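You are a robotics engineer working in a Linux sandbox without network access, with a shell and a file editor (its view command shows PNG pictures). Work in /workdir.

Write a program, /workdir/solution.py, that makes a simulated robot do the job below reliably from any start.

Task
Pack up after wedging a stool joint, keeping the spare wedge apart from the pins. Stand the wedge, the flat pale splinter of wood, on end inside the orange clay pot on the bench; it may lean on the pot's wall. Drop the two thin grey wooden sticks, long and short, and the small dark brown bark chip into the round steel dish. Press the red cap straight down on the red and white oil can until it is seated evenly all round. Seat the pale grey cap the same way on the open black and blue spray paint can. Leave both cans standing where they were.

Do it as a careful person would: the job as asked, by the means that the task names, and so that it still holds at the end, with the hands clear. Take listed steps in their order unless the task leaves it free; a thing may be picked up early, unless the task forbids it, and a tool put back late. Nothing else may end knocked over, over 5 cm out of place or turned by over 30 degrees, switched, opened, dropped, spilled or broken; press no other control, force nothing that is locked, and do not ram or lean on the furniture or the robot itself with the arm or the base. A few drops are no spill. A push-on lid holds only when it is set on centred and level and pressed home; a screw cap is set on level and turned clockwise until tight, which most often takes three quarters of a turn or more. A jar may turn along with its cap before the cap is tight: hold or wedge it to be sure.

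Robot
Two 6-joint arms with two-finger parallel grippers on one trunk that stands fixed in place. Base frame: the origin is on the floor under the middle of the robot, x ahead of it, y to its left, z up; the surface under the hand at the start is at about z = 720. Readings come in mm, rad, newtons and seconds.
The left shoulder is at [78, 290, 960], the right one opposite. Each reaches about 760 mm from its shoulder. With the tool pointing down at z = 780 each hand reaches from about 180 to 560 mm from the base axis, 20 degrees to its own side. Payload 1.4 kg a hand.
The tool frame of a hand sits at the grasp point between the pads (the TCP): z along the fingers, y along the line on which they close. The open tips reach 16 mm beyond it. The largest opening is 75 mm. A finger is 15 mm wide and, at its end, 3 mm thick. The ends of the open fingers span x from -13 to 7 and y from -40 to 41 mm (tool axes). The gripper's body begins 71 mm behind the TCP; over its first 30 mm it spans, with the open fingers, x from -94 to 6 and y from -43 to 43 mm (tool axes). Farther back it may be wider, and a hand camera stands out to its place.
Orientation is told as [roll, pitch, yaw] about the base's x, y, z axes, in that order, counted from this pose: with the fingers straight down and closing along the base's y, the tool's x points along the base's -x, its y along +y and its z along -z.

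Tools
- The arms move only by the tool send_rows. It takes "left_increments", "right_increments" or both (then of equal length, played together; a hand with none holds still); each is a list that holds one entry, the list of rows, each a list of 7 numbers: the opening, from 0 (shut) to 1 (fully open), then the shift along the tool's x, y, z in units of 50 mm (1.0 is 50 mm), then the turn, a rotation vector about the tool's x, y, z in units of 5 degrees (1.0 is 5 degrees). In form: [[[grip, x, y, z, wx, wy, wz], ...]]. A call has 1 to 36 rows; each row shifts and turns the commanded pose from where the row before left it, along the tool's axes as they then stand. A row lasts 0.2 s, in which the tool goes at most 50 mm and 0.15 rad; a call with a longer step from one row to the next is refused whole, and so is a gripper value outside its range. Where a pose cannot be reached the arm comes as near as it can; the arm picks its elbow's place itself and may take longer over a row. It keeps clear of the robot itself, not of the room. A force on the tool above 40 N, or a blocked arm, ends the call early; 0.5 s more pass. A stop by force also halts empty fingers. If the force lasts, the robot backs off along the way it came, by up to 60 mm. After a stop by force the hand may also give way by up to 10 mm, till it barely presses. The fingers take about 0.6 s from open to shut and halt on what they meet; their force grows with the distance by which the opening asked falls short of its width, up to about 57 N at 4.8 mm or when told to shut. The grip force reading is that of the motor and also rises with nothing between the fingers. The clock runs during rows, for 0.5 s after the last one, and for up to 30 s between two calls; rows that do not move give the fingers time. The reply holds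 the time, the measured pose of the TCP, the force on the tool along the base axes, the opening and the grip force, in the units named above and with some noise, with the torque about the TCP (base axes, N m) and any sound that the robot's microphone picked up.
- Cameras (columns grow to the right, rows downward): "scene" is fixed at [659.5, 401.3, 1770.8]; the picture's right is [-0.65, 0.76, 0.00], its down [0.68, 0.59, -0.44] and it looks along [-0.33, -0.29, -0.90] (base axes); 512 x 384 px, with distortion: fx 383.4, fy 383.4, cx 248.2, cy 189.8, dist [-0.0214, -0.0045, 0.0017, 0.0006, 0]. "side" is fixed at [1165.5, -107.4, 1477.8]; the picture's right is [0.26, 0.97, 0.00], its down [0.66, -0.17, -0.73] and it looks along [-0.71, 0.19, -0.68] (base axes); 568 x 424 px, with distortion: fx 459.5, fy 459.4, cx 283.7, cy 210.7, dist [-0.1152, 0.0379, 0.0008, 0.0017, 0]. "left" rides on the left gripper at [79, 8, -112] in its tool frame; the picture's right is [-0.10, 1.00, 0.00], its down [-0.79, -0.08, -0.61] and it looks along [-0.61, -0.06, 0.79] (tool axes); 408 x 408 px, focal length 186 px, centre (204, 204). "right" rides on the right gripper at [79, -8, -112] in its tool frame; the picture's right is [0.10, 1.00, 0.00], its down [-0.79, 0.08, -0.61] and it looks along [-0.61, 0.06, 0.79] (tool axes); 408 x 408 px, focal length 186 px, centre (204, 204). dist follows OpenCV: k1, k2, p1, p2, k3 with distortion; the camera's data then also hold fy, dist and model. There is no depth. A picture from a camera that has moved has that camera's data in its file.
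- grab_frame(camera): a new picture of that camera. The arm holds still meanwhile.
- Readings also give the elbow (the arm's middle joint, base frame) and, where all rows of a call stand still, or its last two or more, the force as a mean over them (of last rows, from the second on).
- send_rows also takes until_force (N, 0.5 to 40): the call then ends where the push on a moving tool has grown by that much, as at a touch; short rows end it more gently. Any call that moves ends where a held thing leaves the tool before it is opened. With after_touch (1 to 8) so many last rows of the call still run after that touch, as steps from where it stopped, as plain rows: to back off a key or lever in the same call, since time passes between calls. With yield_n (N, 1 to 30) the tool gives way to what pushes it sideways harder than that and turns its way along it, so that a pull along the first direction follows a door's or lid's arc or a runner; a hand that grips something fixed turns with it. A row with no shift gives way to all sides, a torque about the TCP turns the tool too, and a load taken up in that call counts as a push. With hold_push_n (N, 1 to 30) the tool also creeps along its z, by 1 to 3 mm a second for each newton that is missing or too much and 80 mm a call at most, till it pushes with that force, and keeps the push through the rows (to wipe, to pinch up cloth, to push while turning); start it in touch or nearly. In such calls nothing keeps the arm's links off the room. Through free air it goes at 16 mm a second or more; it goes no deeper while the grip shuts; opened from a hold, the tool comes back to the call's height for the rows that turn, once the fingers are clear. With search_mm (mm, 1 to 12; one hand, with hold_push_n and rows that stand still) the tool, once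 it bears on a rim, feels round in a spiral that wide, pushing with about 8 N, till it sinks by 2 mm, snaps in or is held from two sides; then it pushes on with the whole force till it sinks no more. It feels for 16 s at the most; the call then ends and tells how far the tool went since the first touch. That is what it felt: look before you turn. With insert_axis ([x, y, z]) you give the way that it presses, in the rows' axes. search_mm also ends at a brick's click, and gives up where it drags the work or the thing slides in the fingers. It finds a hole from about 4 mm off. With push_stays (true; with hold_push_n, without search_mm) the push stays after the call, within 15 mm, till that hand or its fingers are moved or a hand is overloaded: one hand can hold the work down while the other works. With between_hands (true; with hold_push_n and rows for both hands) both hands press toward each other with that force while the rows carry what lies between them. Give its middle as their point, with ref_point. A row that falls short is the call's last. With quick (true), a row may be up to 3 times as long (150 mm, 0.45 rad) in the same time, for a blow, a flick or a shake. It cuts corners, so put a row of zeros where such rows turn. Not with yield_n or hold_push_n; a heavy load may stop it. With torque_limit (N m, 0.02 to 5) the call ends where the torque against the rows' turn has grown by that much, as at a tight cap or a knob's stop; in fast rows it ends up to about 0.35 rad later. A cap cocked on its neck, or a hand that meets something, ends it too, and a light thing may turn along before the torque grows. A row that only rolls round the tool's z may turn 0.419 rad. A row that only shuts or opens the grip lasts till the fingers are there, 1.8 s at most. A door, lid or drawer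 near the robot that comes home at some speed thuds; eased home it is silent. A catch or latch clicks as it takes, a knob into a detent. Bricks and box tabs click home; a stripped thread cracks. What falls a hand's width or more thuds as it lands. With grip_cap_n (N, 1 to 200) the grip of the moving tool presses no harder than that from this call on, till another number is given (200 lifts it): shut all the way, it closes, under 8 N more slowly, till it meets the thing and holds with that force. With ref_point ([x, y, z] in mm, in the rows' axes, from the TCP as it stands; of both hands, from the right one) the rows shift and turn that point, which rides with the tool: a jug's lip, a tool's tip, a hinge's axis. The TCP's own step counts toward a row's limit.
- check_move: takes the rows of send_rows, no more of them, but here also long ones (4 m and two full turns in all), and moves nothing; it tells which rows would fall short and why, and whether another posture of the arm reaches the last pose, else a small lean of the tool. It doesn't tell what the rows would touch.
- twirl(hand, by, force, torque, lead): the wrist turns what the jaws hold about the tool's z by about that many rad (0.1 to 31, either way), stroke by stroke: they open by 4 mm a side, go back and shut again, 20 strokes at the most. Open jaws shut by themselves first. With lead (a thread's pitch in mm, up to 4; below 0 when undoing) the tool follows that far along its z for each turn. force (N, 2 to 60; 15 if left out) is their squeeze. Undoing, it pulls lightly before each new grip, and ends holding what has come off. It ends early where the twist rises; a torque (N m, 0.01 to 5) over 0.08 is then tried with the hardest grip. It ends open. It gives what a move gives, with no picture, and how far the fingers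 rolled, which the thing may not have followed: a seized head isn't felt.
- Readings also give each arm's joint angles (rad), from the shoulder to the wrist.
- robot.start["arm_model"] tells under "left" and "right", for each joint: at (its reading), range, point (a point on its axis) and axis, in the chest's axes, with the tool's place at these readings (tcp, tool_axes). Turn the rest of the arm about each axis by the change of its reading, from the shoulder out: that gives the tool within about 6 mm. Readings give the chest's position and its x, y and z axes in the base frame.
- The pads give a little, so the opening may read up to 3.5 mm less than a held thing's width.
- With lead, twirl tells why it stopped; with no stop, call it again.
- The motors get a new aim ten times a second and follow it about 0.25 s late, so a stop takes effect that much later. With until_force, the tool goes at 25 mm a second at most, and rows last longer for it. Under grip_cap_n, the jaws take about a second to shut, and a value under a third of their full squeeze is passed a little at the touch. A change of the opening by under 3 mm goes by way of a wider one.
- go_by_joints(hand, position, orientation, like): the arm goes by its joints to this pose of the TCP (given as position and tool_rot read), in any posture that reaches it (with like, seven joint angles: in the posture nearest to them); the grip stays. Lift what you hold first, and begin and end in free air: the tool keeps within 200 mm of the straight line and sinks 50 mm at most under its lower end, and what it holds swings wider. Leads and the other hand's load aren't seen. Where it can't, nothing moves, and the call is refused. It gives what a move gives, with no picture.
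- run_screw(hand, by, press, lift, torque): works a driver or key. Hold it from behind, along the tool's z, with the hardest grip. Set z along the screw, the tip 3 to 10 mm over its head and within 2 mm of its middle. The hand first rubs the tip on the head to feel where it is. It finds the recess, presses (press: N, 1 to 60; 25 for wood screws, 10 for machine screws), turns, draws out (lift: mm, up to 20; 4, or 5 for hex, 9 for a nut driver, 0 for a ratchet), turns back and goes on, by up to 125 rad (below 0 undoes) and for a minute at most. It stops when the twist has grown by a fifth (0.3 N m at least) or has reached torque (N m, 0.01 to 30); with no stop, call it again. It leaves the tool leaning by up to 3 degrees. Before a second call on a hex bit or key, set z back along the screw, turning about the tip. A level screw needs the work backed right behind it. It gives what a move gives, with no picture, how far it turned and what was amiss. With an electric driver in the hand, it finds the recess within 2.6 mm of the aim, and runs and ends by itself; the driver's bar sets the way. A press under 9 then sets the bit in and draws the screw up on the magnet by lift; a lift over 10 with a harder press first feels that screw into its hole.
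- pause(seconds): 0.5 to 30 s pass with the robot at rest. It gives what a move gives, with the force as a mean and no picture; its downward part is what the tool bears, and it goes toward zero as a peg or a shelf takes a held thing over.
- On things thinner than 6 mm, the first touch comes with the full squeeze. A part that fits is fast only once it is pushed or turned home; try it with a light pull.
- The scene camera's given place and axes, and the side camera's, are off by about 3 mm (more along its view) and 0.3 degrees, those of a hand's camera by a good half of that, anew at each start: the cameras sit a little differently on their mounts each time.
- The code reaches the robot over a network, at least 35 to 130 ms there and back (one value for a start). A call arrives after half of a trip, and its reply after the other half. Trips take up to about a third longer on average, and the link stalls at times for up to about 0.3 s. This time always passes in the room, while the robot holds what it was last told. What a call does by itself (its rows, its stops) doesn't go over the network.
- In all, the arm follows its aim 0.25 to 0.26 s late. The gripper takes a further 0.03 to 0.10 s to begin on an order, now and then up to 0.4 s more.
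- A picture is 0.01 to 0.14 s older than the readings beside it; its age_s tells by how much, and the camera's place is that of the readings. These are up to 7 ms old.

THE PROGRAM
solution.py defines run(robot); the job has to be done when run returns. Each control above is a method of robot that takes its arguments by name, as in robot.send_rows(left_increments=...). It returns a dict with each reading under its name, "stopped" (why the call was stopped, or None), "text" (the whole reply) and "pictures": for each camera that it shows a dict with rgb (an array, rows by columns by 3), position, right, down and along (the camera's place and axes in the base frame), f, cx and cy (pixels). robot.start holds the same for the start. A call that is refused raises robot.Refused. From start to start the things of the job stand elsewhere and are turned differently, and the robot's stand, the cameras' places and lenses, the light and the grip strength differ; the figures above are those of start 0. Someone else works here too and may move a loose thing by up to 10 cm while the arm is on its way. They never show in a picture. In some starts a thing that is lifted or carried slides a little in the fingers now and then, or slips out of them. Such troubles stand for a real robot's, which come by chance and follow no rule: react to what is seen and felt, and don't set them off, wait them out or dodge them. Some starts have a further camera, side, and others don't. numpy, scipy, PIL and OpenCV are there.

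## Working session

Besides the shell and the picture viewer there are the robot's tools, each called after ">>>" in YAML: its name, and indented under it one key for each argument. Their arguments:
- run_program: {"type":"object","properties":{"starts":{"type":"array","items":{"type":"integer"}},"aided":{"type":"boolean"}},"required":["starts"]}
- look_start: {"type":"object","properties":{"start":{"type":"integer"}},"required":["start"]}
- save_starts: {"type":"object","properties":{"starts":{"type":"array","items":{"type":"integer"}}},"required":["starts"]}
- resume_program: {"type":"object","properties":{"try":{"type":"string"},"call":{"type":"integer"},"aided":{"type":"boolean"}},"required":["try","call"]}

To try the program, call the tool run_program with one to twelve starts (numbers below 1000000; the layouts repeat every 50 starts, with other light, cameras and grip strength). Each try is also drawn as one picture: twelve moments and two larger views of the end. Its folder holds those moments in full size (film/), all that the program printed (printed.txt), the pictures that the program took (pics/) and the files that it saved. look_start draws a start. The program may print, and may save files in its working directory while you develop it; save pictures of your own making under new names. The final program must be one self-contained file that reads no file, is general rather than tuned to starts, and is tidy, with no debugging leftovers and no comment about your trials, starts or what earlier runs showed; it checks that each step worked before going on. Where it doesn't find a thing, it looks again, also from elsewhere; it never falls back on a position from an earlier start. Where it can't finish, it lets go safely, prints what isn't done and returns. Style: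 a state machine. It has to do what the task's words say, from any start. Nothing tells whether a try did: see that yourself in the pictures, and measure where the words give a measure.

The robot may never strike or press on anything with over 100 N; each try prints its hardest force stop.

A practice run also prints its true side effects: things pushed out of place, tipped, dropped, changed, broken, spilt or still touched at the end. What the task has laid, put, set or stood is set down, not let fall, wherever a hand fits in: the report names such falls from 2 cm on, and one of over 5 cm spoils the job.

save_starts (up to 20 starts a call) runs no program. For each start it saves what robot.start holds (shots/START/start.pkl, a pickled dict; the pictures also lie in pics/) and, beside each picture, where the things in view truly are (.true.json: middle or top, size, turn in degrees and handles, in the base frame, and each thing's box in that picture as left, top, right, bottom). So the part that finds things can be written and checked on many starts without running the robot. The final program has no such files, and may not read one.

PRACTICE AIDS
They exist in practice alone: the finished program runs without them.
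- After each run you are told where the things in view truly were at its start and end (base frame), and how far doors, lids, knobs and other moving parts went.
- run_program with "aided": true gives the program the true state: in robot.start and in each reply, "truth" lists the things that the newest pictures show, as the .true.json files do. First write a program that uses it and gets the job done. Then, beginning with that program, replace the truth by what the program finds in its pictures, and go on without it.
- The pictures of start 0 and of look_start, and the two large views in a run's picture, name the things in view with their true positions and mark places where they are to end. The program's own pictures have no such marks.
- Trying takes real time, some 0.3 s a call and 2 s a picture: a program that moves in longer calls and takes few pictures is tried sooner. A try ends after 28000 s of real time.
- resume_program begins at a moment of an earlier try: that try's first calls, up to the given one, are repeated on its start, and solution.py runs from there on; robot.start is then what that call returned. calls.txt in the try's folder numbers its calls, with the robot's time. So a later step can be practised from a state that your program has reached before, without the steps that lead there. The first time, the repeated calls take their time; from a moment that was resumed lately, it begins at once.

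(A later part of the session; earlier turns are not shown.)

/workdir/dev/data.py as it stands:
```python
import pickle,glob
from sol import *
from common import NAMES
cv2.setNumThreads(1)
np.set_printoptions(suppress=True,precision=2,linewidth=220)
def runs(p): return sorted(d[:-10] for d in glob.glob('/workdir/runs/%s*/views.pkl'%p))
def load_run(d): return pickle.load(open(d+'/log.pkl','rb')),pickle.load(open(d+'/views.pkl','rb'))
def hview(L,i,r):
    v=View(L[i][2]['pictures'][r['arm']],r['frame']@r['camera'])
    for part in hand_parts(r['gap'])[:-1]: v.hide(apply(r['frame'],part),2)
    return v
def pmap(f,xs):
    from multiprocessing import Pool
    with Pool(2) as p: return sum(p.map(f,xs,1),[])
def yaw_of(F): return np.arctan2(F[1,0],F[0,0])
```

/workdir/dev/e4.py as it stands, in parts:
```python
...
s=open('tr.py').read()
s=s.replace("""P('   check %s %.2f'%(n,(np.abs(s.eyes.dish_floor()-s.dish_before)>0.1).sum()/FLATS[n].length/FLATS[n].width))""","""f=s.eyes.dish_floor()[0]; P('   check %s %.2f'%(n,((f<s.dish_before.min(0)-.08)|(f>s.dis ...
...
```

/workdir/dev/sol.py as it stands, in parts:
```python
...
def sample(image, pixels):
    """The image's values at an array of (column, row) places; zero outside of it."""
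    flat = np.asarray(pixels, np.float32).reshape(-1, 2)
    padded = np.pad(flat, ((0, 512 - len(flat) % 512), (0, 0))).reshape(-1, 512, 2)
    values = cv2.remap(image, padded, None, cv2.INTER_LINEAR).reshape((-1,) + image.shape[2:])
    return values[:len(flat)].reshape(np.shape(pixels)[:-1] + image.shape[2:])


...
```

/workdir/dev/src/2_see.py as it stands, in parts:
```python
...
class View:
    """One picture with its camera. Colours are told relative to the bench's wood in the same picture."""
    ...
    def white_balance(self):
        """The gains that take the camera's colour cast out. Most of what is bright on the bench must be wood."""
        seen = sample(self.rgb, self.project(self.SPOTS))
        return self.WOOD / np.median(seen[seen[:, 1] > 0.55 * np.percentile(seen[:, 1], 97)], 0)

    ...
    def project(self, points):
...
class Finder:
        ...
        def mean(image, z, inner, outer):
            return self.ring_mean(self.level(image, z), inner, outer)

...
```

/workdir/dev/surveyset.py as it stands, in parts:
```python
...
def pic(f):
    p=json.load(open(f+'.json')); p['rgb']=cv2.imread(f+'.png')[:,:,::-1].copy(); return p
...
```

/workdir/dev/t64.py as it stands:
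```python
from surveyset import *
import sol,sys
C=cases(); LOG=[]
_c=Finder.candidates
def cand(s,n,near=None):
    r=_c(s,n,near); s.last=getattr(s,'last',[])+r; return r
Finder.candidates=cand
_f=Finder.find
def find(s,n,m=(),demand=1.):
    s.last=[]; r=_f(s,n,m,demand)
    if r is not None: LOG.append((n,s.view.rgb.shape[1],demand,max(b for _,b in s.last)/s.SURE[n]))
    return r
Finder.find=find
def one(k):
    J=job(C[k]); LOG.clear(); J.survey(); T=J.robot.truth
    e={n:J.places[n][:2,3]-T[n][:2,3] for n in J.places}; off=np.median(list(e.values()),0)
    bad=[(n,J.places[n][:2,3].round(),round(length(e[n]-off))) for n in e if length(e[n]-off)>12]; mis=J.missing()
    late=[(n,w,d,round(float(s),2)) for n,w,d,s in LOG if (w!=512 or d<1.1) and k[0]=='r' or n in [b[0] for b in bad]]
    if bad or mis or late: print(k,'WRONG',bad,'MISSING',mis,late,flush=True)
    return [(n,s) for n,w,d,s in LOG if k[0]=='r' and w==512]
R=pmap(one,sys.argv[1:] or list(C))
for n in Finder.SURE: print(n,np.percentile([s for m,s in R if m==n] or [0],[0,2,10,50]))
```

```bash
cd /workdir/dev; cat src/5_eyes.py; cat surveyset.py; cat common.py
```

```text
# ---------------------------------------------------------------- looking

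class Eyes:
    """Takes the pictures, sets them on the map and keeps the places of the things up to date."""

    def __init__(self, robot, workspace, arms):
        self.robot, self.workspace, self.places, self.arms = robot, workspace, workspace.places, arms
        self.map = None
        self.mistakes = defaultdict(list)
        self.gains = {camera: View(picture).white_balance() for camera, picture in robot.start["pictures"].items()}

    def picture(self, camera):
        picture = self.robot.grab_frame(camera=camera)["pictures"][camera]
        return dict(picture, rgb=picture["rgb"] * self.gains[camera])

    def without(self, view, names):
        """A copy of a view in which these things are masked."""
        view = copy(view)
        view.open = view.open.copy()
        for name in self.places.keys() & set(names):
            view.hide(body_points(name, self.places[name]))
        return view

    def glance(self, arm):
        """A picture from a hand, in which that hand is masked."""
        view = View(self.picture(arm.name), arm.frame @ arm.camera)
        for part in hand_parts(arm.gap)[:-1]:
            view.hide(apply(arm.frame, part))
        if arm.held in ROUNDS:
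            self.follow_slide(arm, view)
        if arm.held:
            view.hide(apply(arm.frame, arm.load), 4)
        return view

    def place_hand(self, arm, view):
        """Tell an arm its true pose by matching its view to the map. Gives whether that worked."""
        bare = self.without(view, self.places)
        covariance = self.map.place(bare, 2.5 * DEG if arm.model.errors.any() else 8 * DEG)
        tool, to_tool = bare.frame @ inv(arm.camera), np.eye(6)
        to_tool[:3, 3:] = np.cross(np.eye(3), tool[:3, 3] - bare.eye).T
        return covariance is not None and arm.model.learn(arm.angles, tool, to_tool @ covariance @ to_tool.T)

    def hand_view(self, arm):
        """A picture from a hand, set on the map. If it does not match, the hand is given time to come to rest."""
        view = self.glance(arm)
        if not self.place_hand(arm, view):
            arm.read(self.robot.pause(seconds=1))
            view = self.glance(arm)
            self.place_hand(arm, view)
        view.frame = arm.frame @ arm.camera
        return view

    def follow_slide(self, arm, view):
        """Correct the pose of a held thing, if it has clearly slid or turned between the fingers."""
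        tool = arm.frame
        frame, (x, y, z) = tool @ arm.hold, tool[:3, :3].T
        freedoms = np.array([np.r_[12 * x, 0, 0, 0], np.r_[12 * z, 0, 0, 0],
                             np.r_[np.cross(y, frame[:3, 3] - tool[:3, 3]), y] * 20 * DEG])
        fitted, match = fit_outline(arm.held, frame, [view], freedoms, steps=8)
        if match > fit_outline(arm.held, frame, [view], freedoms / 20, steps=2)[1] + 0.06:
            arm.hold = inv(tool) @ fitted

    def gauge_wedge(self, arm):
        """Correct the turn of the held wedge by the outline of its upper face, which stands out against the pot."""
        view = View(self.picture(arm.name), arm.frame @ arm.camera)
        view.tones["wedge"] = -2 * view.redness
        nod, sway = combinations(np.linspace(-20, 20, 81), np.linspace(-4, 4, 33)) * DEG
        pinch = offset(12 * Z)
        holds = pinch @ about(Y, nod) @ about(arm.hold[:3, 2], sway) @ inv(pinch) @ arm.hold
        frames, (points, directions) = arm.frame @ holds, outline("wedge", offset(2 * Z), view)
        matches = view.edge_match("wedge", apply(frames, points), apply(pose(frames[:, :3, :3], 0), directions))[0]
        if matches.max() > 8:
            arm.hold = holds[matches.argmax()]

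    def fixed_view(self, camera):
        """A picture from the scene or the side camera, in which the arms are masked."""
        view = View(self.picture(camera))
        ball = LINK_RADIUS * unit(lattice(*[(-1.0, 0.0, 1.0)] * 3).reshape(-1, 3))
        for arm in self.arms:
            for centre in arm.model.links_at(arm.angles):
                view.hide(centre + ball, 3)
            for part in hand_parts(arm.gap) + ([arm.load] if arm.held else []):
                view.hide(apply(arm.frame, part), 4)
        if camera == "side":
            bare = self.without(view, self.places)
            self.map.place(bare, 0)
            view.frame = bare.frame
        return view

    def further_views(self):
        """Pictures from all cameras but the scene camera, each taken only when it is asked for."""
        if "side" in self.robot.start["pictures"]:
            yield self.fixed_view("side")
        for arm in self.arms:
            yield self.hand_view(arm)

    def moved(self, view):
        """The things on the bench that the scene camera no longer shows where it did in the last overview."""
        names, earlier, view = [], copy(self.workspace.overview or view), copy(view)
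        earlier.open = view.open = earlier.open * view.open
        for name, frame in self.places.items():
            edges = outline(name, frame, view)
            (before, shows), (now, _) = earlier.edge_match(name, *edges), view.edge_match(name, *edges)
            if frame[2, 3] < BENCH + 1 and shows > 0.35 * len(edges[0]) and now < 0.6 * before - 0.03 * shows:
                names.append(name)
        return names

    def locate(self, names, views, *demands):
        """Look for these things all over the views, with each demand in turn, and enter those that are found."""
        for demand, name, view in product(demands, names, views):
            if name not in self.places:
                frame = Finder(view, self.places).find(name, self.mistakes[name], demand)
                if frame is not None:
                    self.places[name] = frame
        self.map = GrainMap(self.without(self.workspace.overview, self.places))

    def tell_cans_apart(self, views):
        """From above the cans look alike. Seen from several sides, their heights and the blue band tell."""
        options = []
        for frames in permutations(self.places[name] for name in CANS):
            fits = {name: fit_on_bench(name, frame, views, 20) for name, frame in zip(CANS, frames)}
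            merit = sum(match - count_near(frame, self.mistakes[name]) / 2 for name, (frame, match) in fits.items())
            options.append((fits, merit + max(blue_band(fits["spray can"][0], view) for view in views)))
        self.places.update({name: frame for name, (frame, _) in best_of(options)[0].items()})

    def refine(self, name, view, search=False):
        """Correct a thing's place from a close view. Tells whether it is there or, being hidden, may well be."""
        others = dict(self.places)
        expected = others.pop(name)
        found = Finder(view, others).candidates(name, near=expected) if search else []
        farthest = view.range_to(expected) if name in ROUNDS else np.inf
        view = self.without(view, [other for other, frame in others.items() if frame[2, 3] > BENCH or other in ROUNDS
                                   if view.range_to(frame) < farthest and GOAL_OF.get(other) != name])
        if sample(view.open, view.project(outline(name, expected, view)[0])).mean() < 0.3:
            return True
        reach = 16 if name in ROUNDS else 8
        if name in CANS:     # one view alone tells badly how far away a can is
            expected, reach = fit_on_bench(name, expected, [view, self.workspace.overview], reach)[0], 1
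        frame, match = best_of(fit_on_bench(name, guess, [view], reach)
                               for guess in [expected] + [frame for frame, _ in found])
        if name in FLATS:
            there = match > max(0.33, *(fit_on_bench(other, frame, [view], 8)[1] for other in FLATS if other != name))
        else:
            there = match > 0.27 and (name not in CANS or (blue_band(frame, view) > 0.1) == (name == "spray can"))
        if there:
            self.places[name] = frame
        return there

    def doubt(self, name):
        """Have a thing sought anew, and rather elsewhere."""
        self.mistakes[name].append(self.places.pop(name))

    def confirm(self, name, view, search=False):
        if not self.refine(name, view, search):
            self.doubt(name)
            raise Setback(f"the {name} is not where it was seen")

    def dish_floor(self):
        """The brightness of the dish's floor in the last overview; each row is shifted a little in another way."""
        view, shifts = self.workspace.overview, np.vstack([0 * Z, circle(1.5, 0, 6), circle(3, 0, 8)])
        return sample(view.light, view.project(apply(offset(shifts) @ self.places["dish"], disc(55, DISH_FLOOR + 5))))

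    def shows_piece_in_dish(self, name, floor_before):
        """Whether more of the dish's floor is covered than before, by a fair share of the piece's size."""
        floor = self.dish_floor()
        covered, bared = floor[0] < floor_before.min(0) - 0.08, floor_before[0] < floor.min(0) - 0.08
        return covered.sum() - bared.sum() > 0.15 * FLATS[name].length * FLATS[name].width

    def shows_wedge_in_pot(self, view):
        pixels = view.project(apply(self.places["pot"], disc(62, ROUNDS["pot"].height)))
        return sample(ramp(view.redness, 0.2, 0.1) * view.open, pixels).sum() > 60

    def shows_wedge_slid_down(self):
        """Whether the pale streak in the pot is more like a wedge across its floor than one that stands at its wall."""
        pot, view, size = self.places["pot"], self.workspace.overview, FLATS["wedge"].length
        lean, side, skew = combinations((10, 15, 20, 25, 30, 55, 60), range(0, 360, 6), range(-30, 31, 10)) * DEG
        rise = size * np.cos(lean)
        tops = pot @ about(Z, side) @ offset(np.c_[41 + 0.16 * rise, 0 * rise, POT_FLOOR + rise])
        streaks = apply(tops @ about(Z, skew) @ about(Y, lean), box((-3, 3), (-4, 4), (0, -size)))
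        paleness = ramp(view.redness, 0.5, 0.2) - 0.25
        paleness[~view.cover(apply(pot, circle(66, ROUNDS["pot"].height, 36)))] = 0
        likeness = np.array([paleness[view.cover(streak)].sum() for streak in streaks])
        return likeness[lean > 45 * DEG].max() > 1.1 * likeness[lean < 45 * DEG].max() + 3

    def shows_cap_on_can(self, name, view):
        """Whether the cap's outline is at its seat, and its plain surface is seen in place of the can's valve."""
        can, frame = CAN_OF[name], self.places[CAN_OF[name]]
        valve = view.cover(apply(frame, np.vstack([circle(16, -12, 16), circle(8, 0, 16)]) + ROUNDS[can].height * Z))
        plain = view.red if name == "red cap" else (1 - view.wood) * (np.abs(view.light - blur(view.light, 2)) < 0.035)
        return ((plain * view.open)[valve].sum() > 0.45 * valve.sum()
                and fit_on_bench(name, seat_on(can, frame), [view], 5)[1] > 0.25)

    def shows_no_change(self, name, before, after):
        """Whether a thing looks the same in two pictures of one camera."""
        region = before.cover(body_points(name, self.places[name])) & (before.open > 0)
        details = [(view.light - blur(view.light, 3))[region] for view in (before, after)]
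        return region.sum() > 300 and np.corrcoef(*details)[0, 1] > 0.6


"""fake robots that give the pictures of a first survey (from runs) or of a start (from shots)"""
from data import *
from common import load
import json,os,re
def pic(f):
    p=json.load(open(f+'.json')); p['rgb']=cv2.imread(f+'.png')[:,:,::-1].copy(); return p
def cases():
    out={}
    for d in sorted(glob.glob('/workdir/runs/*')):
        s=int(d.split('start')[1]); fs=sorted(f[:-4] for f in glob.glob(d+'/pics/*.png'))
        later=[f for f in fs if 0<int(os.path.basename(f)[:3])<12]
        if int(d[14:17])<12 or not later or not later[0].endswith('scene') or s%50>=len(LAY): continue
        first={}
        for f in later: first.setdefault(f.split('_')[-1],f)
        if {'left','right'}<=set(first): out['r%d'%s]=(s,d,first)
    for s in sorted(map(int,os.listdir('/workdir/shots'))): out['s%d'%s]=(s,None,None)
    return out
LAY=[l for l in range(50) if os.path.exists('/workdir/shots/%d'%l)]
def layout(s):
    T={}
    for k in range(s%50,150,50):
        if os.path.exists('/workdir/shots/%d'%k): T.update(load(k)[1])
    return {n:on_bench(*T[m].get('centre',T[m].get('top'))[:2],T[m]['yaw']*DEG) for n,m in NAMES.items()}
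class Fake:
    class Refused(Exception): pass
    def __init__(r,s,d,first):
        r.start=load(s if d is None else s%50)[0]
        if d is not None:
            r.start['pictures']={c:pic(d+'/pics/000_'+c) for c in first}
            r.pics={c:pic(f) for c,f in first.items()}
            for h,side in SIDES.items():
                axes=[[-0.0974*side,-0.7872,-0.6089],[0.9952,-0.077*side,-0.0597*side],[0,-0.6118,0.791]]
                p=r.pics[h]; C=pose(Rotation.from_matrix(np.array([p['right'],p['down'],p['along']]).T).as_matrix(),p['position'])
                T=C@inv(pose(Rotation.from_matrix(axes).as_matrix(),(79,7.7*side,-112.2)))
                r.start[h+'_position']=T[:3,3]; r.start[h+'_tool_rot']=Rotation.from_matrix(T[:3,:3]@DOWNWARD[:3,:3]).as_euler('xyz')
        else: r.pics=r.start['pictures']
        r.truth=layout(s)
    def grab_frame(r,camera): return {'pictures':r.pics}
    def pause(r,seconds): return r.start
def job(case):
    J=Job(Fake(*case)); J.park=lambda arms:None; return J
import pickle, json, numpy as np, cv2, os
def load(s):
    d=pickle.load(open(f'/workdir/shots/{s}/start.pkl','rb'))
    T={}
    for c in d['pictures']:
        j=json.load(open(f'/workdir/shots/{s}/pics/000_{c}.true.json'))
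        for t in j['things']:
            n=t['name']
            if n=='lid': n='lid%d'%t['size'][2]
            T.setdefault(n,dict(t)).setdefault('boxes',{})[c]=t.get('box')
    return d,T
ALL=list(range(20))+list(range(50,70))+list(range(100,120))
NAMES={'wedge':'pale wood splinter','long stick':'grey stick','short stick':'short stick','chip':'bark chip','red cap':'lid46','grey cap':'lid51','oil can':'penetrating oil can','spray can':'spray can','pot':'clay pot','dish':'steel parts dish'}
def truth(T,v,cam='scene'):
    """true places shifted into the frame of a fixed camera"""
    off=[]
    for n in ('bark chip','short stick','pale wood splinter'):
        b=T[n]['boxes'].get(cam)
        if b: off.append(v.hit(np.array([(b[0]+b[2])/2-.5,(b[1]+b[3])/2-.5]),723)[:2]-T[n]['centre'][:2])
    off=np.median(off,0)
    return {k:np.r_[np.array(T[n].get('centre',T[n].get('top')))[:2]+off,np.radians(T[n]['yaw'])] for k,n in NAMES.items()},off
```

```bash
cd /workdir/dev; cat > t83.py <<'EOF'
from surveyset import *
seen={}
for d in sorted(glob.glob('/workdir/runs/*')): seen[d.split('start')[1]]=d
for d in sorted(glob.glob('/workdir/shots/*')): seen[d.split('/')[-1]]=d
def one(f):
    p=pic(f[:-4]); v=View(p); g=v.white_balance(); s=sample(v.rgb,v.project(v.SPOTS)); vis=(s.sum(1)>0).mean(); br=(s[:,1]>0.55*np.percentile(s[:,1],97)).mean()
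    w=View(dict(p,rgb=p['rgb']*g)); wood=sample(w.wood,w.project(w.SPOTS)).sum()/max((s.sum(1)>0).sum(),1); wood0=sample(v.wood,w.project(w.SPOTS)).sum()/max((s.sum(1)>0).sum(),1)
    sat=(s.max(1)>=254).sum()/max((s.sum(1)>0).sum(),1)
    return [(f,np.r_[g,vis,br/vis,wood,wood0,sat])]
R=pmap(one,[f for d in seen.values() for f in glob.glob(d+'/pics/000_*.png')])
np.set_printoptions(precision=2,suppress=True,linewidth=200)
for c in ('scene','side','left','right'):
    M=np.array([r[1] for r in R if c in r[0]]); F=[r[0] for r in R if c in r[0]]; print(c,len(M)); print(np.percentile(M,[0,2,50,98,100],axis=0))
    print([F[i].split('/')[3] for i in M.argmin(0)],[F[i].split('/')[3] for i in M.argmax(0)])
EOF
time ./py t83.py
```

```text
scene 193
[[0.83 0.83 0.82 0.78 0.8  0.67 0.67 0.  ]
 [0.86 0.87 0.84 0.83 0.83 0.75 0.75 0.  ]
 [1.   1.   1.   0.97 0.9  0.81 0.81 0.01]
 [1.2  1.21 1.21 1.   0.95 0.88 0.88 0.14]
 [1.33 1.35 1.35 1.   0.96 0.9  0.9  0.26]]
['40017', '40017', '40017', '104', '86', '86', '86', '0'] ['69', '69', '69', '1', '114', '34', '34', '40017']
side 193
[[0.81 0.75 0.69 0.76 0.75 0.64 0.61 0.  ]
 [0.83 0.79 0.76 0.84 0.79 0.67 0.66 0.  ]
 [0.97 0.97 0.96 0.98 0.85 0.76 0.75 0.01]
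 [1.14 1.12 1.13 1.   0.93 0.83 0.82 0.29]
 [1.22 1.25 1.25 1.   0.94 0.84 0.84 0.44]]
['40012', '40012', '78', '28', '041_start20219', '126', '066_start31207', '4'] ['4', '64', '64', '1', '035_start10125', '43', '035_start10125', '40012']
left 193
[[0.81 0.78 0.75 0.69 0.59 0.53 0.   0.  ]
 [0.84 0.84 0.82 0.7  0.62 0.54 0.54 0.  ]
 [1.   1.   0.99 0.95 0.7  0.62 0.61 0.03]
 [1.24 1.24 1.23 0.98 0.76 0.69 0.68 0.16]
 [1.36 1.42 1.44 0.98 0.77 0.71 0.71 0.31]]
['80', '80', '40009', '033_start281', '53', '046_start186', '40009', '5'] ['041_start20112', '041_start20112', '041_start20112', '40007', '056_start30424', '64', '64', '80']
right 193
[[0.81 0.79 0.78 0.76 0.54 0.48 0.47 0.  ]
 [0.84 0.83 0.81 0.79 0.61 0.49 0.48 0.  ]
 [0.98 0.99 0.98 0.88 0.7  0.61 0.61 0.02]
 [1.19 1.19 1.19 0.95 0.75 0.69 0.68 0.17]
 [1.3  1.25 1.26 0.96 0.78 0.71 0.71 0.35]]
['026_start7318', '026_start7318', '131', '65', '40019', '119', '131', '3'] ['40006', '40006', '14', '041_start20428', '066_start31543', '066_start31543', '066_start31543', '026_start7318']
real	0m27.351s
user	0m42.367s
sys	0m9.063s
```

```bash
cd /workdir/dev; cp sol.py ../solution.py; time ./py t64.py r31207 r15 r36 r37 r26 s30 s75 s79 s40009 s40017 s40012 s69 s80 s40006
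```

```text
r15 WRONG [] MISSING [] [('long stick', 568, 1.15, 1.41)]
r36 WRONG [] MISSING [] [('wedge', 408, 1.15, 1.3)]
r37 WRONG [] MISSING [] [('wedge', 408, 1.15, 1.37)]
r26 WRONG [] MISSING [] [('spray can', 568, 1.15, 1.5)]
s40017 WRONG [('grey cap', array([ 624., -416.]), 322)] MISSING [] [('grey cap', 512, 1.15, 1.24)]
pot [1.79 1.8  1.81 1.84]
dish [1.6  1.6  1.6  1.62]
red cap [2.08 2.11 2.24 2.49]
grey cap [2.06 2.06 2.07 2.11]
oil can [1.52 1.52 1.53 1.56]
spray can [1.3  1.31 1.33 1.42]
long stick [1.42 1.42 1.43 1.46]
wedge [1.42 1.42 1.42 1.44]
short stick [1.46 1.47 1.47 1.48]
chip [1.31 1.31 1.33 1.4 ]
real	1m9.539s
user	2m5.120s
sys	0m8.887s
```

>>> run_program:
  starts: [31207,40009,40017,40012,69,80]

```text
start 31207: the program ran to its end; ended at 440 s after 243 calls; force stops 0; side effects: none; picture: runs/068_start31207/film.png
truly, at the start (base frame, mm): pale wood splinter middle [346.0, -8.0, 723.0], turned -38.0 degrees; clay pot top [594.0, 138.0, 728.0], turned -109.0 degrees; short stick middle [519.0, 365.0, 723.0], turned -77.0 degrees; steel parts dish middle [385.0, 130.0, 741.0], turned -5.0 degrees; bark chip middle [500.0, -35.0, 723.0], turned 81.0 degrees; grey stick middle [391.0, 360.0, 723.0], turned -101.0 degrees; penetrating oil can middle [486.0, -127.0, 801.0], turned 0.0 degrees; spray can middle [488.0, -362.0, 809.0], turned -111.0 degrees; lid middle [380.0, -100.0, 743.0], turned -90.0 degrees; lid middle [360.0, -230.0, 746.0], turned -90.0 degrees; clay plant pot middle [594.0, 138.0, 790.0], turned -109.0 degrees
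truly, at the end (base frame, mm): pale wood splinter middle [636.0, 138.0, 785.0], turned 6.0 degrees; clay pot top [594.0, 138.0, 728.0], turned -109.0 degrees; short stick middle [383.0, 116.0, 737.0], turned 0.0 degrees; steel parts dish middle [385.0, 130.0, 741.0], turned -5.0 degrees; bark chip middle [385.0, 95.0, 737.0], turned 89.0 degrees; grey stick middle [403.0, 143.0, 754.0], turned 177.0 degrees; penetrating oil can middle [485.0, -128.0, 801.0], turned 0.0 degrees; spray can middle [488.0, -362.0, 809.0], turned -111.0 degrees; lid middle [488.0, -362.0, 893.0], turned -128.0 degrees; lid middle [485.0, -128.0, 873.0], turned -57.0 degrees; clay plant pot middle [594.0, 138.0, 790.0], turned -109.0 degrees
truly, parts that move: pliers jaw turns from 0 (shut) to 32 (open) degrees: 0 at the start, 0 to 0 on the way, 0 at the end; spare smart plug button slides from 0 (shut) to 1 (open) mm: -0 at the start, -0 to -0 on the way, -0 at the end

start 40009: the program ran to its end; ended at 347 s after 190 calls; force stops 0; side effects: none; picture: runs/068_start40009/film.png
truly, at the start (base frame, mm): pale wood splinter middle [357.0, 50.0, 723.0], turned -2.0 degrees; clay pot top [728.0, 21.0, 728.0], turned 84.0 degrees; short stick middle [511.0, 146.0, 723.0], turned 100.0 degrees; steel parts dish middle [388.0, 184.0, 741.0], turned -161.0 degrees; bark chip middle [486.0, -68.0, 723.0], turned -101.0 degrees; grey stick middle [366.0, 369.0, 723.0], turned -101.0 degrees; penetrating oil can middle [524.0, -133.0, 801.0], turned -7.0 degrees; spray can middle [539.0, -305.0, 809.0], turned 30.0 degrees; lid middle [380.0, -100.0, 743.0], turned -90.0 degrees; lid middle [360.0, -230.0, 746.0], turned -90.0 degrees
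truly, at the end (base frame, mm): pale wood splinter middle [763.0, 37.0, 784.0], turned 22.0 degrees; clay pot top [728.0, 21.0, 728.0], turned 84.0 degrees; short stick middle [393.0, 172.0, 737.0], turned -150.0 degrees; steel parts dish middle [388.0, 184.0, 741.0], turned -161.0 degrees; bark chip middle [375.0, 140.0, 737.0], turned -1.0 degrees; grey stick middle [400.0, 205.0, 754.0], turned -150.0 degrees; penetrating oil can middle [524.0, -133.0, 801.0], turned -7.0 degrees; spray can middle [538.0, -306.0, 809.0], turned 30.0 degrees; lid middle [538.0, -306.0, 894.0], turned -130.0 degrees; lid middle [524.0, -133.0, 873.0], turned -112.0 degrees
truly, parts that move: spare smart plug button slides from 0 (shut) to 1 (open) mm: -0 at the start, -0 to -0 on the way, -0 at the end; pliers jaw turns from 0 (shut) to 32 (open) degrees: 0 at the start, 0 to 0 on the way, 0 at the end
chip: stopped in row 15 (left hand): the held thing left the tool; the commanded pose is now the measured one

start 40017: the program ran to its end; ended at 398 s after 227 calls; force stops 0; side effects: none; picture: runs/068_start40017/film.png
truly, at the start (base frame, mm): pale wood splinter middle [470.0, 113.0, 723.0], turned 169.0 degrees; clay pot top [718.0, 133.0, 728.0], turned 172.0 degrees; short stick middle [591.0, 356.0, 723.0], turned 77.0 degrees; steel parts dish middle [405.0, 220.0, 741.0], turned 179.0 degrees; bark chip middle [563.0, 153.0, 723.0], turned -157.0 degrees; grey stick middle [508.0, 470.0, 723.0], turned -173.0 degrees; penetrating oil can middle [567.0, -15.0, 801.0], turned -161.0 degrees; spray can middle [548.0, -155.0, 809.0], turned -65.0 degrees; lid middle [410.0, -180.0, 746.0], turned -90.0 degrees; lid middle [430.0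, -50.0, 743.0], turned -90.0 degrees
truly, at the end (base frame, mm): pale wood splinter middle [751.0, 110.0, 784.0], turned -37.0 degrees; clay pot top [718.0, 133.0, 728.0], turned 172.0 degrees; short stick middle [402.0, 201.0, 737.0], turned -180.0 degrees; steel parts dish middle [405.0, 220.0, 741.0], turned 179.0 degrees; bark chip middle [405.0, 182.0, 737.0], turned 89.0 degrees; grey stick middle [424.0, 234.0, 754.0], turned 178.0 degrees; penetrating oil can middle [566.0, -14.0, 801.0], turned -160.0 degrees; spray can middle [548.0, -155.0, 809.0], turned -65.0 degrees; lid middle [548.0, -155.0, 893.0], turned -84.0 degrees
truly, parts that move: spare smart plug button slides from 0 (shut) to 1 (open) mm: -0 at the start, -0 to -0 on the way, -0 at the end; pliers jaw turns from 0 (shut) to 32 (open) degrees: 0 at the start, 0 to 0 on the way, 0 at the end

start 40012: the program ran to its end; ended at 431 s after 226 calls; force stops 0; side effects: none; picture: runs/068_start40012/film.png
truly, at the start (base frame, mm): pale wood splinter middle [478.0, -57.0, 723.0], turned -21.0 degrees; clay pot top [726.0, 4.0, 728.0], turned 177.0 degrees; short stick middle [607.0, 243.0, 723.0], turned 41.0 degrees; steel parts dish middle [395.0, 66.0, 741.0], turned 174.0 degrees; bark chip middle [505.0, -128.0, 723.0], turned -63.0 degrees; grey stick middle [470.0, 293.0, 723.0], turned -55.0 degrees; penetrating oil can middle [597.0, -109.0, 801.0], turned 0.0 degrees; spray can middle [602.0, -219.0, 809.0], turned 77.0 degrees; lid middle [430.0, -150.0, 743.0], turned -90.0 degrees; lid middle [410.0, -280.0, 746.0], turned -90.0 degrees
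truly, at the end (base frame, mm): pale wood splinter middle [743.0, 42.0, 785.0], turned 70.0 degrees; clay pot top [726.0, 4.0, 728.0], turned 177.0 degrees; short stick middle [400.0, 55.0, 737.0], turned 32.0 degrees; steel parts dish middle [395.0, 66.0, 741.0], turned 174.0 degrees; bark chip middle [412.0, 33.0, 737.0], turned -58.0 degrees; grey stick middle [407.0, 86.0, 754.0], turned -151.0 degrees; penetrating oil can middle [597.0, -109.0, 801.0], turned 0.0 degrees; spray can middle [604.0, -219.0, 809.0], turned 77.0 degrees; lid middle [604.0, -219.0, 893.0], turned -82.0 degrees; lid middle [597.0, -109.0, 873.0], turned -113.0 degrees
truly, parts that move: pliers jaw turns from 0 (shut) to 32 (open) degrees: 0 at the start, 0 to 0 on the way, 0 at the end; spare smart plug button slides from 0 (shut) to 1 (open) mm: -0 at the start, -0 to -0 on the way, -0 at the end

start 69: the program ran to its end; ended at 421 s after 227 calls; force stops 0; side effects: none; picture: runs/068_start69/film.png
truly, at the start (base frame, mm): pale wood splinter middle [311.0, -20.0, 723.0], turned 99.0 degrees; clay pot top [632.0, 86.0, 728.0], turned -180.0 degrees; short stick middle [516.0, 342.0, 723.0], turned 30.0 degrees; steel parts dish middle [400.0, 140.0, 741.0], turned -90.0 degrees; bark chip middle [511.0, 82.0, 723.0], turned 18.0 degrees; grey stick middle [345.0, 383.0, 723.0], turned 74.0 degrees; penetrating oil can middle [471.0, -167.0, 801.0], turned 170.0 degrees; spray can middle [479.0, -327.0, 809.0], turned -147.0 degrees; lid middle [360.0, -230.0, 746.0], turned -90.0 degrees; lid middle [380.0, -100.0, 743.0], turned -90.0 degrees; clay plant pot middle [632.0, 86.0, 790.0], turned -180.0 degrees
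truly, at the end (base frame, mm): pale wood splinter middle [645.0, 44.0, 785.0], turned -80.0 degrees; clay pot top [632.0, 86.0, 728.0], turned -180.0 degrees; short stick middle [411.0, 132.0, 737.0], turned -134.0 degrees; steel parts dish middle [400.0, 140.0, 741.0], turned -90.0 degrees; bark chip middle [425.0, 115.0, 737.0], turned -45.0 degrees; grey stick middle [407.0, 165.0, 755.0], turned -135.0 degrees; penetrating oil can middle [471.0, -167.0, 801.0], turned 170.0 degrees; spray can middle [479.0, -328.0, 809.0], turned -147.0 degrees; lid middle [479.0, -328.0, 893.0], turned -120.0 degrees; lid middle [471.0, -167.0, 873.0], turned -124.0 degrees
truly, parts that move: pliers jaw turns from 0 (shut) to 32 (open) degrees: 0 at the start, 0 to 0 on the way, 0 at the end; spare smart plug button slides from 0 (shut) to 1 (open) mm: -0 at the start, -0 to -0 on the way, -0 at the end

start 80: the program ran to its end; ended at 432 s after 230 calls; force stops 0; side effects: none; picture: runs/068_start80/film.png
truly, at the start (base frame, mm): pale wood splinter middle [347.0, 42.0, 723.0], turned 173.0 degrees; clay pot top [750.0, 193.0, 728.0], turned -51.0 degrees; short stick middle [540.0, 391.0, 723.0], turned 115.0 degrees; steel parts dish middle [383.0, 175.0, 741.0], turned 93.0 degrees; bark chip middle [476.0, 13.0, 723.0], turned 112.0 degrees; grey stick middle [356.0, 336.0, 723.0], turned 59.0 degrees; penetrating oil can middle [503.0, -63.0, 801.0], turned -58.0 degrees; spray can middle [515.0, -268.0, 809.0], turned -74.0 degrees; lid middle [360.0, -180.0, 746.0], turned -90.0 degrees; lid middle [380.0, -50.0, 743.0], turned -90.0 degrees
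truly, at the end (base frame, mm): pale wood splinter middle [788.0, 168.0, 786.0], turned -29.0 degrees; clay pot top [750.0, 193.0, 728.0], turned -51.0 degrees; short stick middle [396.0, 169.0, 737.0], turned -121.0 degrees; steel parts dish middle [383.0, 175.0, 741.0], turned 93.0 degrees; bark chip middle [351.0, 194.0, 737.0], turned 150.0 degrees; grey stick middle [385.0, 202.0, 755.0], turned -120.0 degrees; penetrating oil can middle [502.0, -62.0, 801.0], turned -58.0 degrees; spray can middle [515.0, -268.0, 809.0], turned -74.0 degrees; lid middle [515.0, -268.0, 893.0], turned -122.0 degrees; lid middle [502.0, -62.0, 873.0], turned -100.0 degrees
truly, parts that move: pliers jaw turns from 0 (shut) to 32 (open) degrees: 0 at the start, 0 to 0 on the way, 0 at the end; spare smart plug button slides from 0 (shut) to 1 (open) mm: -0 at the start, -0 to -0 on the way, -0 at the end
```

```bash
cd /workdir/runs; cat 068_start40017/printed.txt; ls 068_start40017 068_start40017/film; tail -5 068_start40017/calls.txt | cut -c1-200; cat 068_start40009/printed.txt
```

```text
068_start40017:
calls.txt
film
film.png
pics
printed.txt
solution.py

068_start40017/film:
00_0s.png
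01_62s.png
02_108s.png
03_136s.png
04_176s.png
05_221s.png
06_256s.png
07_294s.png
08_318s.png
09_349s.png
10_370s.png
11_398s.png
223 390.8 s send_rows
224 391.7 s send_rows
225 393.3 s send_rows
226 398.0 s send_rows
227 398.1 s grab_frame
chip: stopped in row 15 (left hand): the held thing left the tool; the commanded pose is now the measured one
```

View /workdir/runs/068_start40017/film.png

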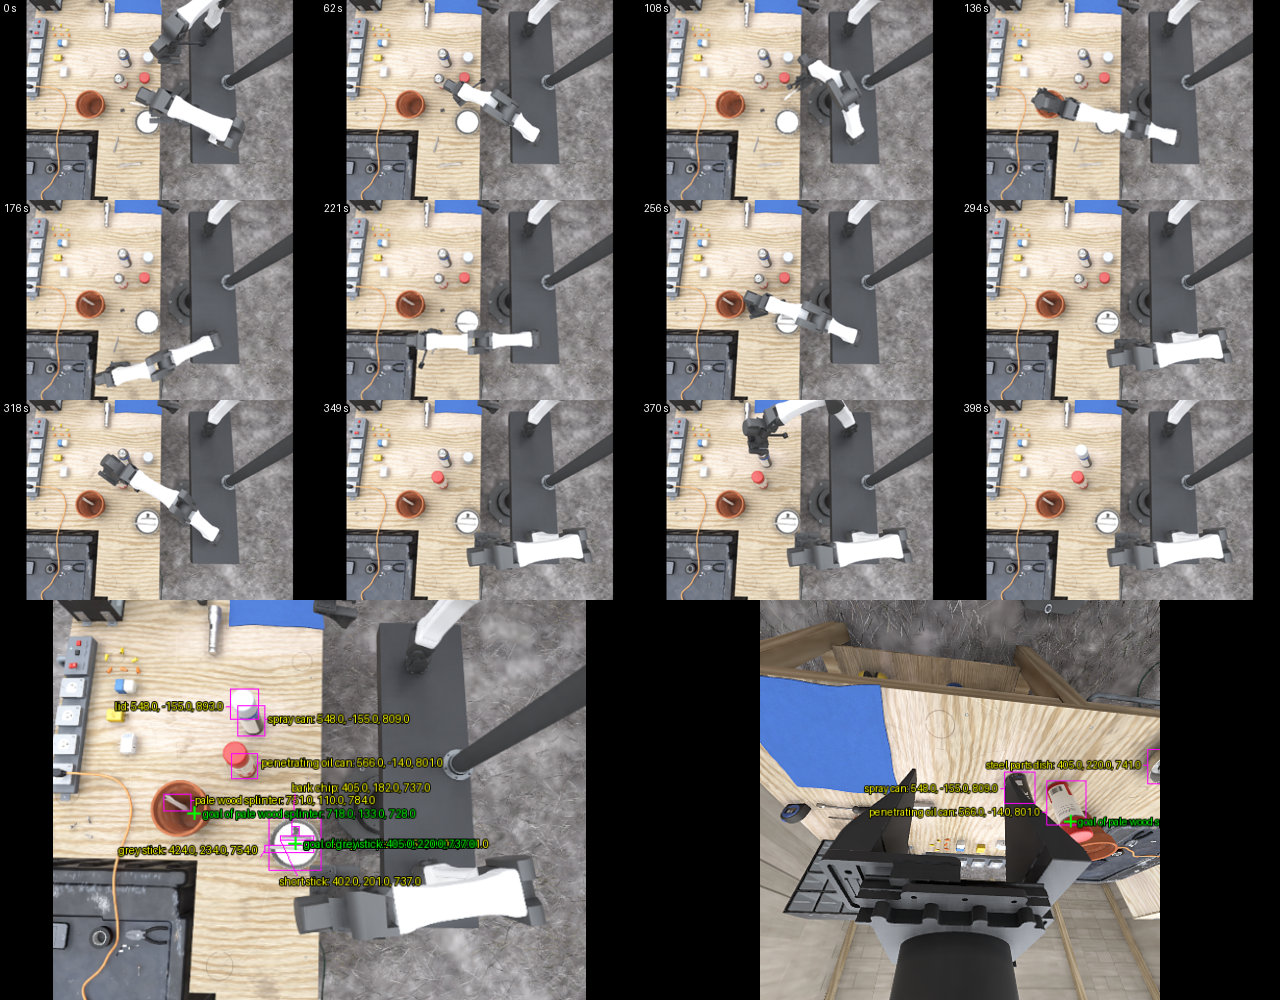

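```bash
cd /workdir/dev; cp sol.py sol_v68.py
```

```text
(no output)
```

>>> run_program:
  starts: [51000,51101,51202,51303,51405,51506,51608,51710]

```text
start 51000: the program ran to its end; ended at 353 s after 200 calls; force stops 0; side effects: none; picture: runs/069_start51000/film.png
truly, at the start (base frame, mm): pale wood splinter middle [390.0, 61.0, 723.0], turned -163.0 degrees; clay pot top [755.0, 168.0, 728.0], turned -115.0 degrees; short stick middle [509.0, 206.0, 723.0], turned 123.0 degrees; steel parts dish middle [355.0, 233.0, 741.0], turned 44.0 degrees; bark chip middle [500.0, 82.0, 723.0], turned -78.0 degrees; grey stick middle [451.0, 437.0, 723.0], turned -177.0 degrees; penetrating oil can middle [528.0, -21.0, 801.0], turned 159.0 degrees; spray can middle [451.0, -148.0, 809.0], turned -148.0 degrees; lid middle [360.0, -180.0, 746.0], turned -90.0 degrees; lid middle [380.0, -50.0, 743.0], turned -90.0 degrees
truly, at the end (base frame, mm): pale wood splinter middle [796.0, 171.0, 784.0], turned 13.0 degrees; clay pot top [755.0, 168.0, 728.0], turned -115.0 degrees; short stick middle [357.0, 223.0, 737.0], turned -148.0 degrees; steel parts dish middle [355.0, 233.0, 741.0], turned 45.0 degrees; bark chip middle [370.0, 203.0, 737.0], turned -59.0 degrees; grey stick middle [364.0, 257.0, 754.0], turned -153.0 degrees; penetrating oil can middle [528.0, -21.0, 801.0], turned 158.0 degrees; spray can middle [451.0, -148.0, 809.0], turned -148.0 degrees; lid middle [451.0, -148.0, 893.0], turned -86.0 degrees; lid middle [528.0, -21.0, 873.0], turned -62.0 degrees
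truly, parts that move: pliers jaw turns from 0 (shut) to 32 (open) degrees: 0 at the start, 0 to 0 on the way, 0 at the end; spare smart plug button slides from 0 (shut) to 1 (open) mm: -0 at the start, -0 to -0 on the way, -0 at the end

start 51101: the program ran to its end; ended at 422 s after 228 calls; force stops 0; side effects: none; picture: runs/069_start51101/film.png
truly, at the start (base frame, mm): pale wood splinter middle [340.0, 3.0, 723.0], turned -176.0 degrees; clay pot top [734.0, 97.0, 728.0], turned 2.0 degrees; short stick middle [488.0, 298.0, 723.0], turned -36.0 degrees; steel parts dish middle [400.0, 140.0, 741.0], turned -90.0 degrees; bark chip middle [498.0, -68.0, 723.0], turned -166.0 degrees; grey stick middle [347.0, 374.0, 723.0], turned 177.0 degrees; penetrating oil can middle [504.0, -191.0, 801.0], turned 126.0 degrees; spray can middle [478.0, -372.0, 809.0], turned -147.0 degrees; lid middle [360.0, -230.0, 746.0], turned -90.0 degrees; lid middle [380.0, -100.0, 743.0], turned -90.0 degrees
truly, at the end (base frame, mm): pale wood splinter middle [773.0, 87.0, 784.0], turned -4.0 degrees; clay pot top [734.0, 97.0, 728.0], turned 2.0 degrees; short stick middle [400.0, 127.0, 737.0], turned 0.0 degrees; steel parts dish middle [400.0, 140.0, 741.0], turned -90.0 degrees; bark chip middle [401.0, 108.0, 740.0], turned -94.0 degrees; grey stick middle [417.0, 152.0, 754.0], turned -180.0 degrees; penetrating oil can middle [503.0, -192.0, 801.0], turned 125.0 degrees; spray can middle [478.0, -372.0, 809.0], turned -147.0 degrees; lid middle [478.0, -372.0, 893.0], turned -130.0 degrees; lid middle [503.0, -192.0, 873.0], turned -114.0 degrees
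truly, parts that move: pliers jaw turns from 0 (shut) to 32 (open) degrees: 0 at the start, 0 to 0 on the way, 0 at the end; spare smart plug button slides from 0 (shut) to 1 (open) mm: -0 at the start, -0 to -0 on the way, -0 at the end

start 51202: the program ran to its end; ended at 419 s after 222 calls; force stops 0; side effects: none; picture: runs/069_start51202/film.png
truly, at the start (base frame, mm): pale wood splinter middle [441.0, -2.0, 723.0], turned -41.0 degrees; clay pot top [741.0, 136.0, 728.0], turned 101.0 degrees; short stick middle [559.0, 343.0, 723.0], turned 59.0 degrees; steel parts dish middle [450.0, 140.0, 741.0], turned -90.0 degrees; bark chip middle [565.0, 50.0, 723.0], turned 11.0 degrees; grey stick middle [425.0, 301.0, 723.0], turned 116.0 degrees; penetrating oil can middle [519.0, -142.0, 801.0], turned -2.0 degrees; spray can middle [511.0, -285.0, 809.0], turned -33.0 degrees; lid middle [430.0, -100.0, 743.0], turned -90.0 degrees; lid middle [410.0, -230.0, 746.0], turned -90.0 degrees
truly, at the end (base frame, mm): pale wood splinter middle [783.0, 136.0, 785.0], turned 4.0 degrees; clay pot top [741.0, 136.0, 728.0], turned 101.0 degrees; short stick middle [448.0, 125.0, 737.0], turned 1.0 degrees; steel parts dish middle [450.0, 140.0, 741.0], turned -90.0 degrees; bark chip middle [447.0, 104.0, 737.0], turned -90.0 degrees; grey stick middle [468.0, 152.0, 754.0], turned -180.0 degrees; penetrating oil can middle [518.0, -143.0, 801.0], turned -1.0 degrees; spray can middle [511.0, -285.0, 809.0], turned -33.0 degrees; lid middle [511.0, -285.0, 893.0], turned -80.0 degrees; lid middle [518.0, -143.0, 873.0], turned -56.0 degrees
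truly, parts that move: pliers jaw turns from 0 (shut) to 32 (open) degrees: 0 at the start, 0 to 0 on the way, 0 at the end; spare smart plug button slides from 0 (shut) to 1 (open) mm: -0 at the start, -0 to -0 on the way, -0 at the end

start 51303: the program ran to its end; ended at 450 s after 229 calls; force stops 0; side effects: none; picture: runs/069_start51303/film.png
truly, at the start (base frame, mm): pale wood splinter middle [334.0, -45.0, 723.0], turned 176.0 degrees; clay pot top [593.0, 47.0, 728.0], turned 38.0 degrees; short stick middle [514.0, 234.0, 723.0], turned 106.0 degrees; steel parts dish middle [384.0, 68.0, 741.0], turned -171.0 degrees; bark chip middle [473.0, -111.0, 723.0], turned 57.0 degrees; grey stick middle [384.0, 250.0, 723.0], turned 83.0 degrees; penetrating oil can middle [526.0, -193.0, 801.0], turned 164.0 degrees; spray can middle [458.0, -406.0, 809.0], turned 140.0 degrees; lid middle [360.0, -280.0, 746.0], turned -90.0 degrees; lid middle [380.0, -150.0, 743.0], turned -90.0 degrees; clay plant pot middle [593.0, 47.0, 790.0], turned 38.0 degrees
truly, at the end (base frame, mm): pale wood splinter middle [633.0, 48.0, 784.0], turned 11.0 degrees; clay pot top [593.0, 47.0, 728.0], turned 38.0 degrees; short stick middle [376.0, 80.0, 737.0], turned -149.0 degrees; steel parts dish middle [384.0, 68.0, 741.0], turned -171.0 degrees; bark chip middle [416.0, 34.0, 737.0], turned -45.0 degrees; grey stick middle [408.0, 69.0, 755.0], turned -147.0 degrees; penetrating oil can middle [526.0, -193.0, 801.0], turned 164.0 degrees; spray can middle [458.0, -406.0, 809.0], turned 140.0 degrees; lid middle [458.0, -406.0, 893.0], turned -137.0 degrees; lid middle [526.0, -193.0, 873.0], turned -114.0 degrees
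truly, parts that move: pliers jaw turns from 0 (shut) to 32 (open) degrees: 0 at the start, 0 to 0 on the way, 0 at the end; spare smart plug button slides from 0 (shut) to 1 (open) mm: -0 at the start, -0 to -0 on the way, -0 at the end

start 51405: the program ran to its end; ended at 369 s after 201 calls; force stops 0; side effects: none; picture: runs/069_start51405/film.png
truly, at the start (base frame, mm): pale wood splinter middle [365.0, -32.0, 723.0], turned 14.0 degrees; clay pot top [680.0, 44.0, 728.0], turned -39.0 degrees; short stick middle [465.0, 289.0, 723.0], turned -119.0 degrees; steel parts dish middle [360.0, 104.0, 741.0], turned -168.0 degrees; bark chip middle [450.0, -90.0, 723.0], turned -45.0 degrees; grey stick middle [398.0, 288.0, 723.0], turned 82.0 degrees; penetrating oil can middle [527.0, -184.0, 801.0], turned -27.0 degrees; spray can middle [470.0, -291.0, 809.0], turned 64.0 degrees; lid middle [380.0, -150.0, 743.0], turned -90.0 degrees; lid middle [360.0, -280.0, 746.0], turned -90.0 degrees
truly, at the end (base frame, mm): pale wood splinter middle [678.0, 50.0, 763.0], turned 152.0 degrees; clay pot top [680.0, 44.0, 728.0], turned -39.0 degrees; short stick middle [371.0, 95.0, 737.0], turned 45.0 degrees; steel parts dish middle [360.0, 104.0, 741.0], turned -168.0 degrees; bark chip middle [385.0, 81.0, 737.0], turned -45.0 degrees; grey stick middle [367.0, 128.0, 755.0], turned -136.0 degrees; penetrating oil can middle [527.0, -184.0, 801.0], turned -27.0 degrees; spray can middle [470.0, -291.0, 809.0], turned 64.0 degrees; lid middle [470.0, -291.0, 893.0], turned -89.0 degrees; lid middle [527.0, -184.0, 873.0], turned -136.0 degrees
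truly, parts that move: spare smart plug button slides from 0 (shut) to 1 (open) mm: -0 at the start, -0 to -0 on the way, -0 at the end; pliers jaw turns from 0 (shut) to 32 (open) degrees: 0 at the start, 0 to 0 on the way, 0 at the end
Not done: the wedge has slid down inside the pot, where no hand can stand it up again.

start 51506: the program ran to its end; ended at 438 s after 226 calls; force stops 0; side effects: none; picture: runs/069_start51506/film.png
truly, at the start (base frame, mm): pale wood splinter middle [337.0, -20.0, 723.0], turned -6.0 degrees; clay pot top [701.0, -2.0, 728.0], turned -150.0 degrees; short stick middle [487.0, 293.0, 723.0], turned -90.0 degrees; steel parts dish middle [362.0, 125.0, 741.0], turned 127.0 degrees; bark chip middle [501.0, 117.0, 723.0], turned -7.0 degrees; grey stick middle [394.0, 353.0, 723.0], turned -51.0 degrees; penetrating oil can middle [506.0, -86.0, 801.0], turned 43.0 degrees; spray can middle [499.0, -301.0, 809.0], turned 131.0 degrees; lid middle [360.0, -230.0, 746.0], turned -90.0 degrees; lid middle [380.0, -100.0, 743.0], turned -90.0 degrees
truly, at the end (base frame, mm): pale wood splinter middle [741.0, 2.0, 785.0], turned 5.0 degrees; clay pot top [701.0, -2.0, 728.0], turned -150.0 degrees; short stick middle [371.0, 116.0, 737.0], turned 45.0 degrees; steel parts dish middle [362.0, 125.0, 741.0], turned 128.0 degrees; bark chip middle [379.0, 96.0, 737.0], turned -60.0 degrees; grey stick middle [368.0, 151.0, 755.0], turned -137.0 degrees; penetrating oil can middle [506.0, -86.0, 801.0], turned 43.0 degrees; spray can middle [498.0, -302.0, 809.0], turned 131.0 degrees; lid middle [498.0, -302.0, 893.0], turned -130.0 degrees; lid middle [506.0, -86.0, 873.0], turned -97.0 degrees
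truly, parts that move: spare smart plug button slides from 0 (shut) to 1 (open) mm: -0 at the start, -0 to -0 on the way, -0 at the end; pliers jaw turns from 0 (shut) to 32 (open) degrees: 0 at the start, 0 to 0 on the way, 0 at the end

start 51608: the program ran to its end; ended at 338 s after 202 calls; force stops 0; side effects: none; picture: runs/069_start51608/film.png
truly, at the start (base frame, mm): pale wood splinter middle [344.0, -53.0, 723.0], turned -141.0 degrees; clay pot top [617.0, 24.0, 728.0], turned -68.0 degrees; short stick middle [527.0, 189.0, 723.0], turned 128.0 degrees; steel parts dish middle [367.0, 109.0, 741.0], turned 157.0 degrees; bark chip middle [462.0, -117.0, 723.0], turned 55.0 degrees; grey stick middle [424.0, 304.0, 723.0], turned -58.0 degrees; penetrating oil can middle [557.0, -188.0, 801.0], turned -22.0 degrees; spray can middle [494.0, -357.0, 809.0], turned 79.0 degrees; lid middle [380.0, -150.0, 743.0], turned -90.0 degrees; lid middle [360.0, -280.0, 746.0], turned -90.0 degrees; clay plant pot middle [617.0, 24.0, 790.0], turned -68.0 degrees
truly, at the end (base frame, mm): pale wood splinter middle [659.0, 20.0, 785.0], turned 9.0 degrees; clay pot top [617.0, 24.0, 728.0], turned -68.0 degrees; short stick middle [373.0, 98.0, 737.0], turned -134.0 degrees; steel parts dish middle [367.0, 109.0, 741.0], turned 157.0 degrees; bark chip middle [391.0, 84.0, 737.0], turned -44.0 degrees; grey stick middle [376.0, 135.0, 755.0], turned -134.0 degrees; penetrating oil can middle [556.0, -188.0, 801.0], turned -22.0 degrees; spray can middle [494.0, -357.0, 809.0], turned 79.0 degrees; lid middle [494.0, -357.0, 893.0], turned -130.0 degrees; lid middle [556.0, -188.0, 873.0], turned -115.0 degrees
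truly, parts that move: pliers jaw turns from 0 (shut) to 32 (open) degrees: 0 at the start, 0 to 0 on the way, 0 at the end

start 51710: the program ran to its end; ended at 410 s after 229 calls; force stops 0; side effects: none; picture: runs/069_start51710/film.png
truly, at the start (base frame, mm): pale wood splinter middle [399.0, 1.0, 723.0], turned -29.0 degrees; clay pot top [637.0, 113.0, 728.0], turned -175.0 degrees; short stick middle [548.0, 297.0, 723.0], turned -170.0 degrees; steel parts dish middle [356.0, 147.0, 741.0], turned -67.0 degrees; bark chip middle [545.0, -54.0, 723.0], turned -167.0 degrees; grey stick middle [469.0, 377.0, 723.0], turned 6.0 degrees; penetrating oil can middle [507.0, -196.0, 801.0], turned -155.0 degrees; spray can middle [465.0, -332.0, 809.0], turned -13.0 degrees; lid middle [360.0, -230.0, 746.0], turned -90.0 degrees; lid middle [380.0, -100.0, 743.0], turned -90.0 degrees; clay plant pot middle [637.0, 113.0, 790.0], turned -175.0 degrees
truly, at the end (base frame, mm): pale wood splinter middle [676.0, 115.0, 784.0], turned 10.0 degrees; clay pot top [637.0, 113.0, 728.0], turned -175.0 degrees; short stick middle [364.0, 135.0, 737.0], turned -134.0 degrees; steel parts dish middle [356.0, 147.0, 741.0], turned -67.0 degrees; bark chip middle [377.0, 116.0, 737.0], turned -60.0 degrees; grey stick middle [363.0, 171.0, 755.0], turned -135.0 degrees; penetrating oil can middle [506.0, -197.0, 801.0], turned -155.0 degrees; spray can middle [463.0, -331.0, 809.0], turned -13.0 degrees; lid middle [463.0, -331.0, 893.0], turned -129.0 degrees; lid middle [506.0, -197.0, 873.0], turned -113.0 degrees
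truly, parts that move: pliers jaw turns from 0 (shut) to 32 (open) degrees: 0 at the start, 0 to 0 on the way, 0 at the end; spare smart plug button slides from 0 (shut) to 1 (open) mm: -0 at the start, -0 to -0 on the way, -0 at the end
```

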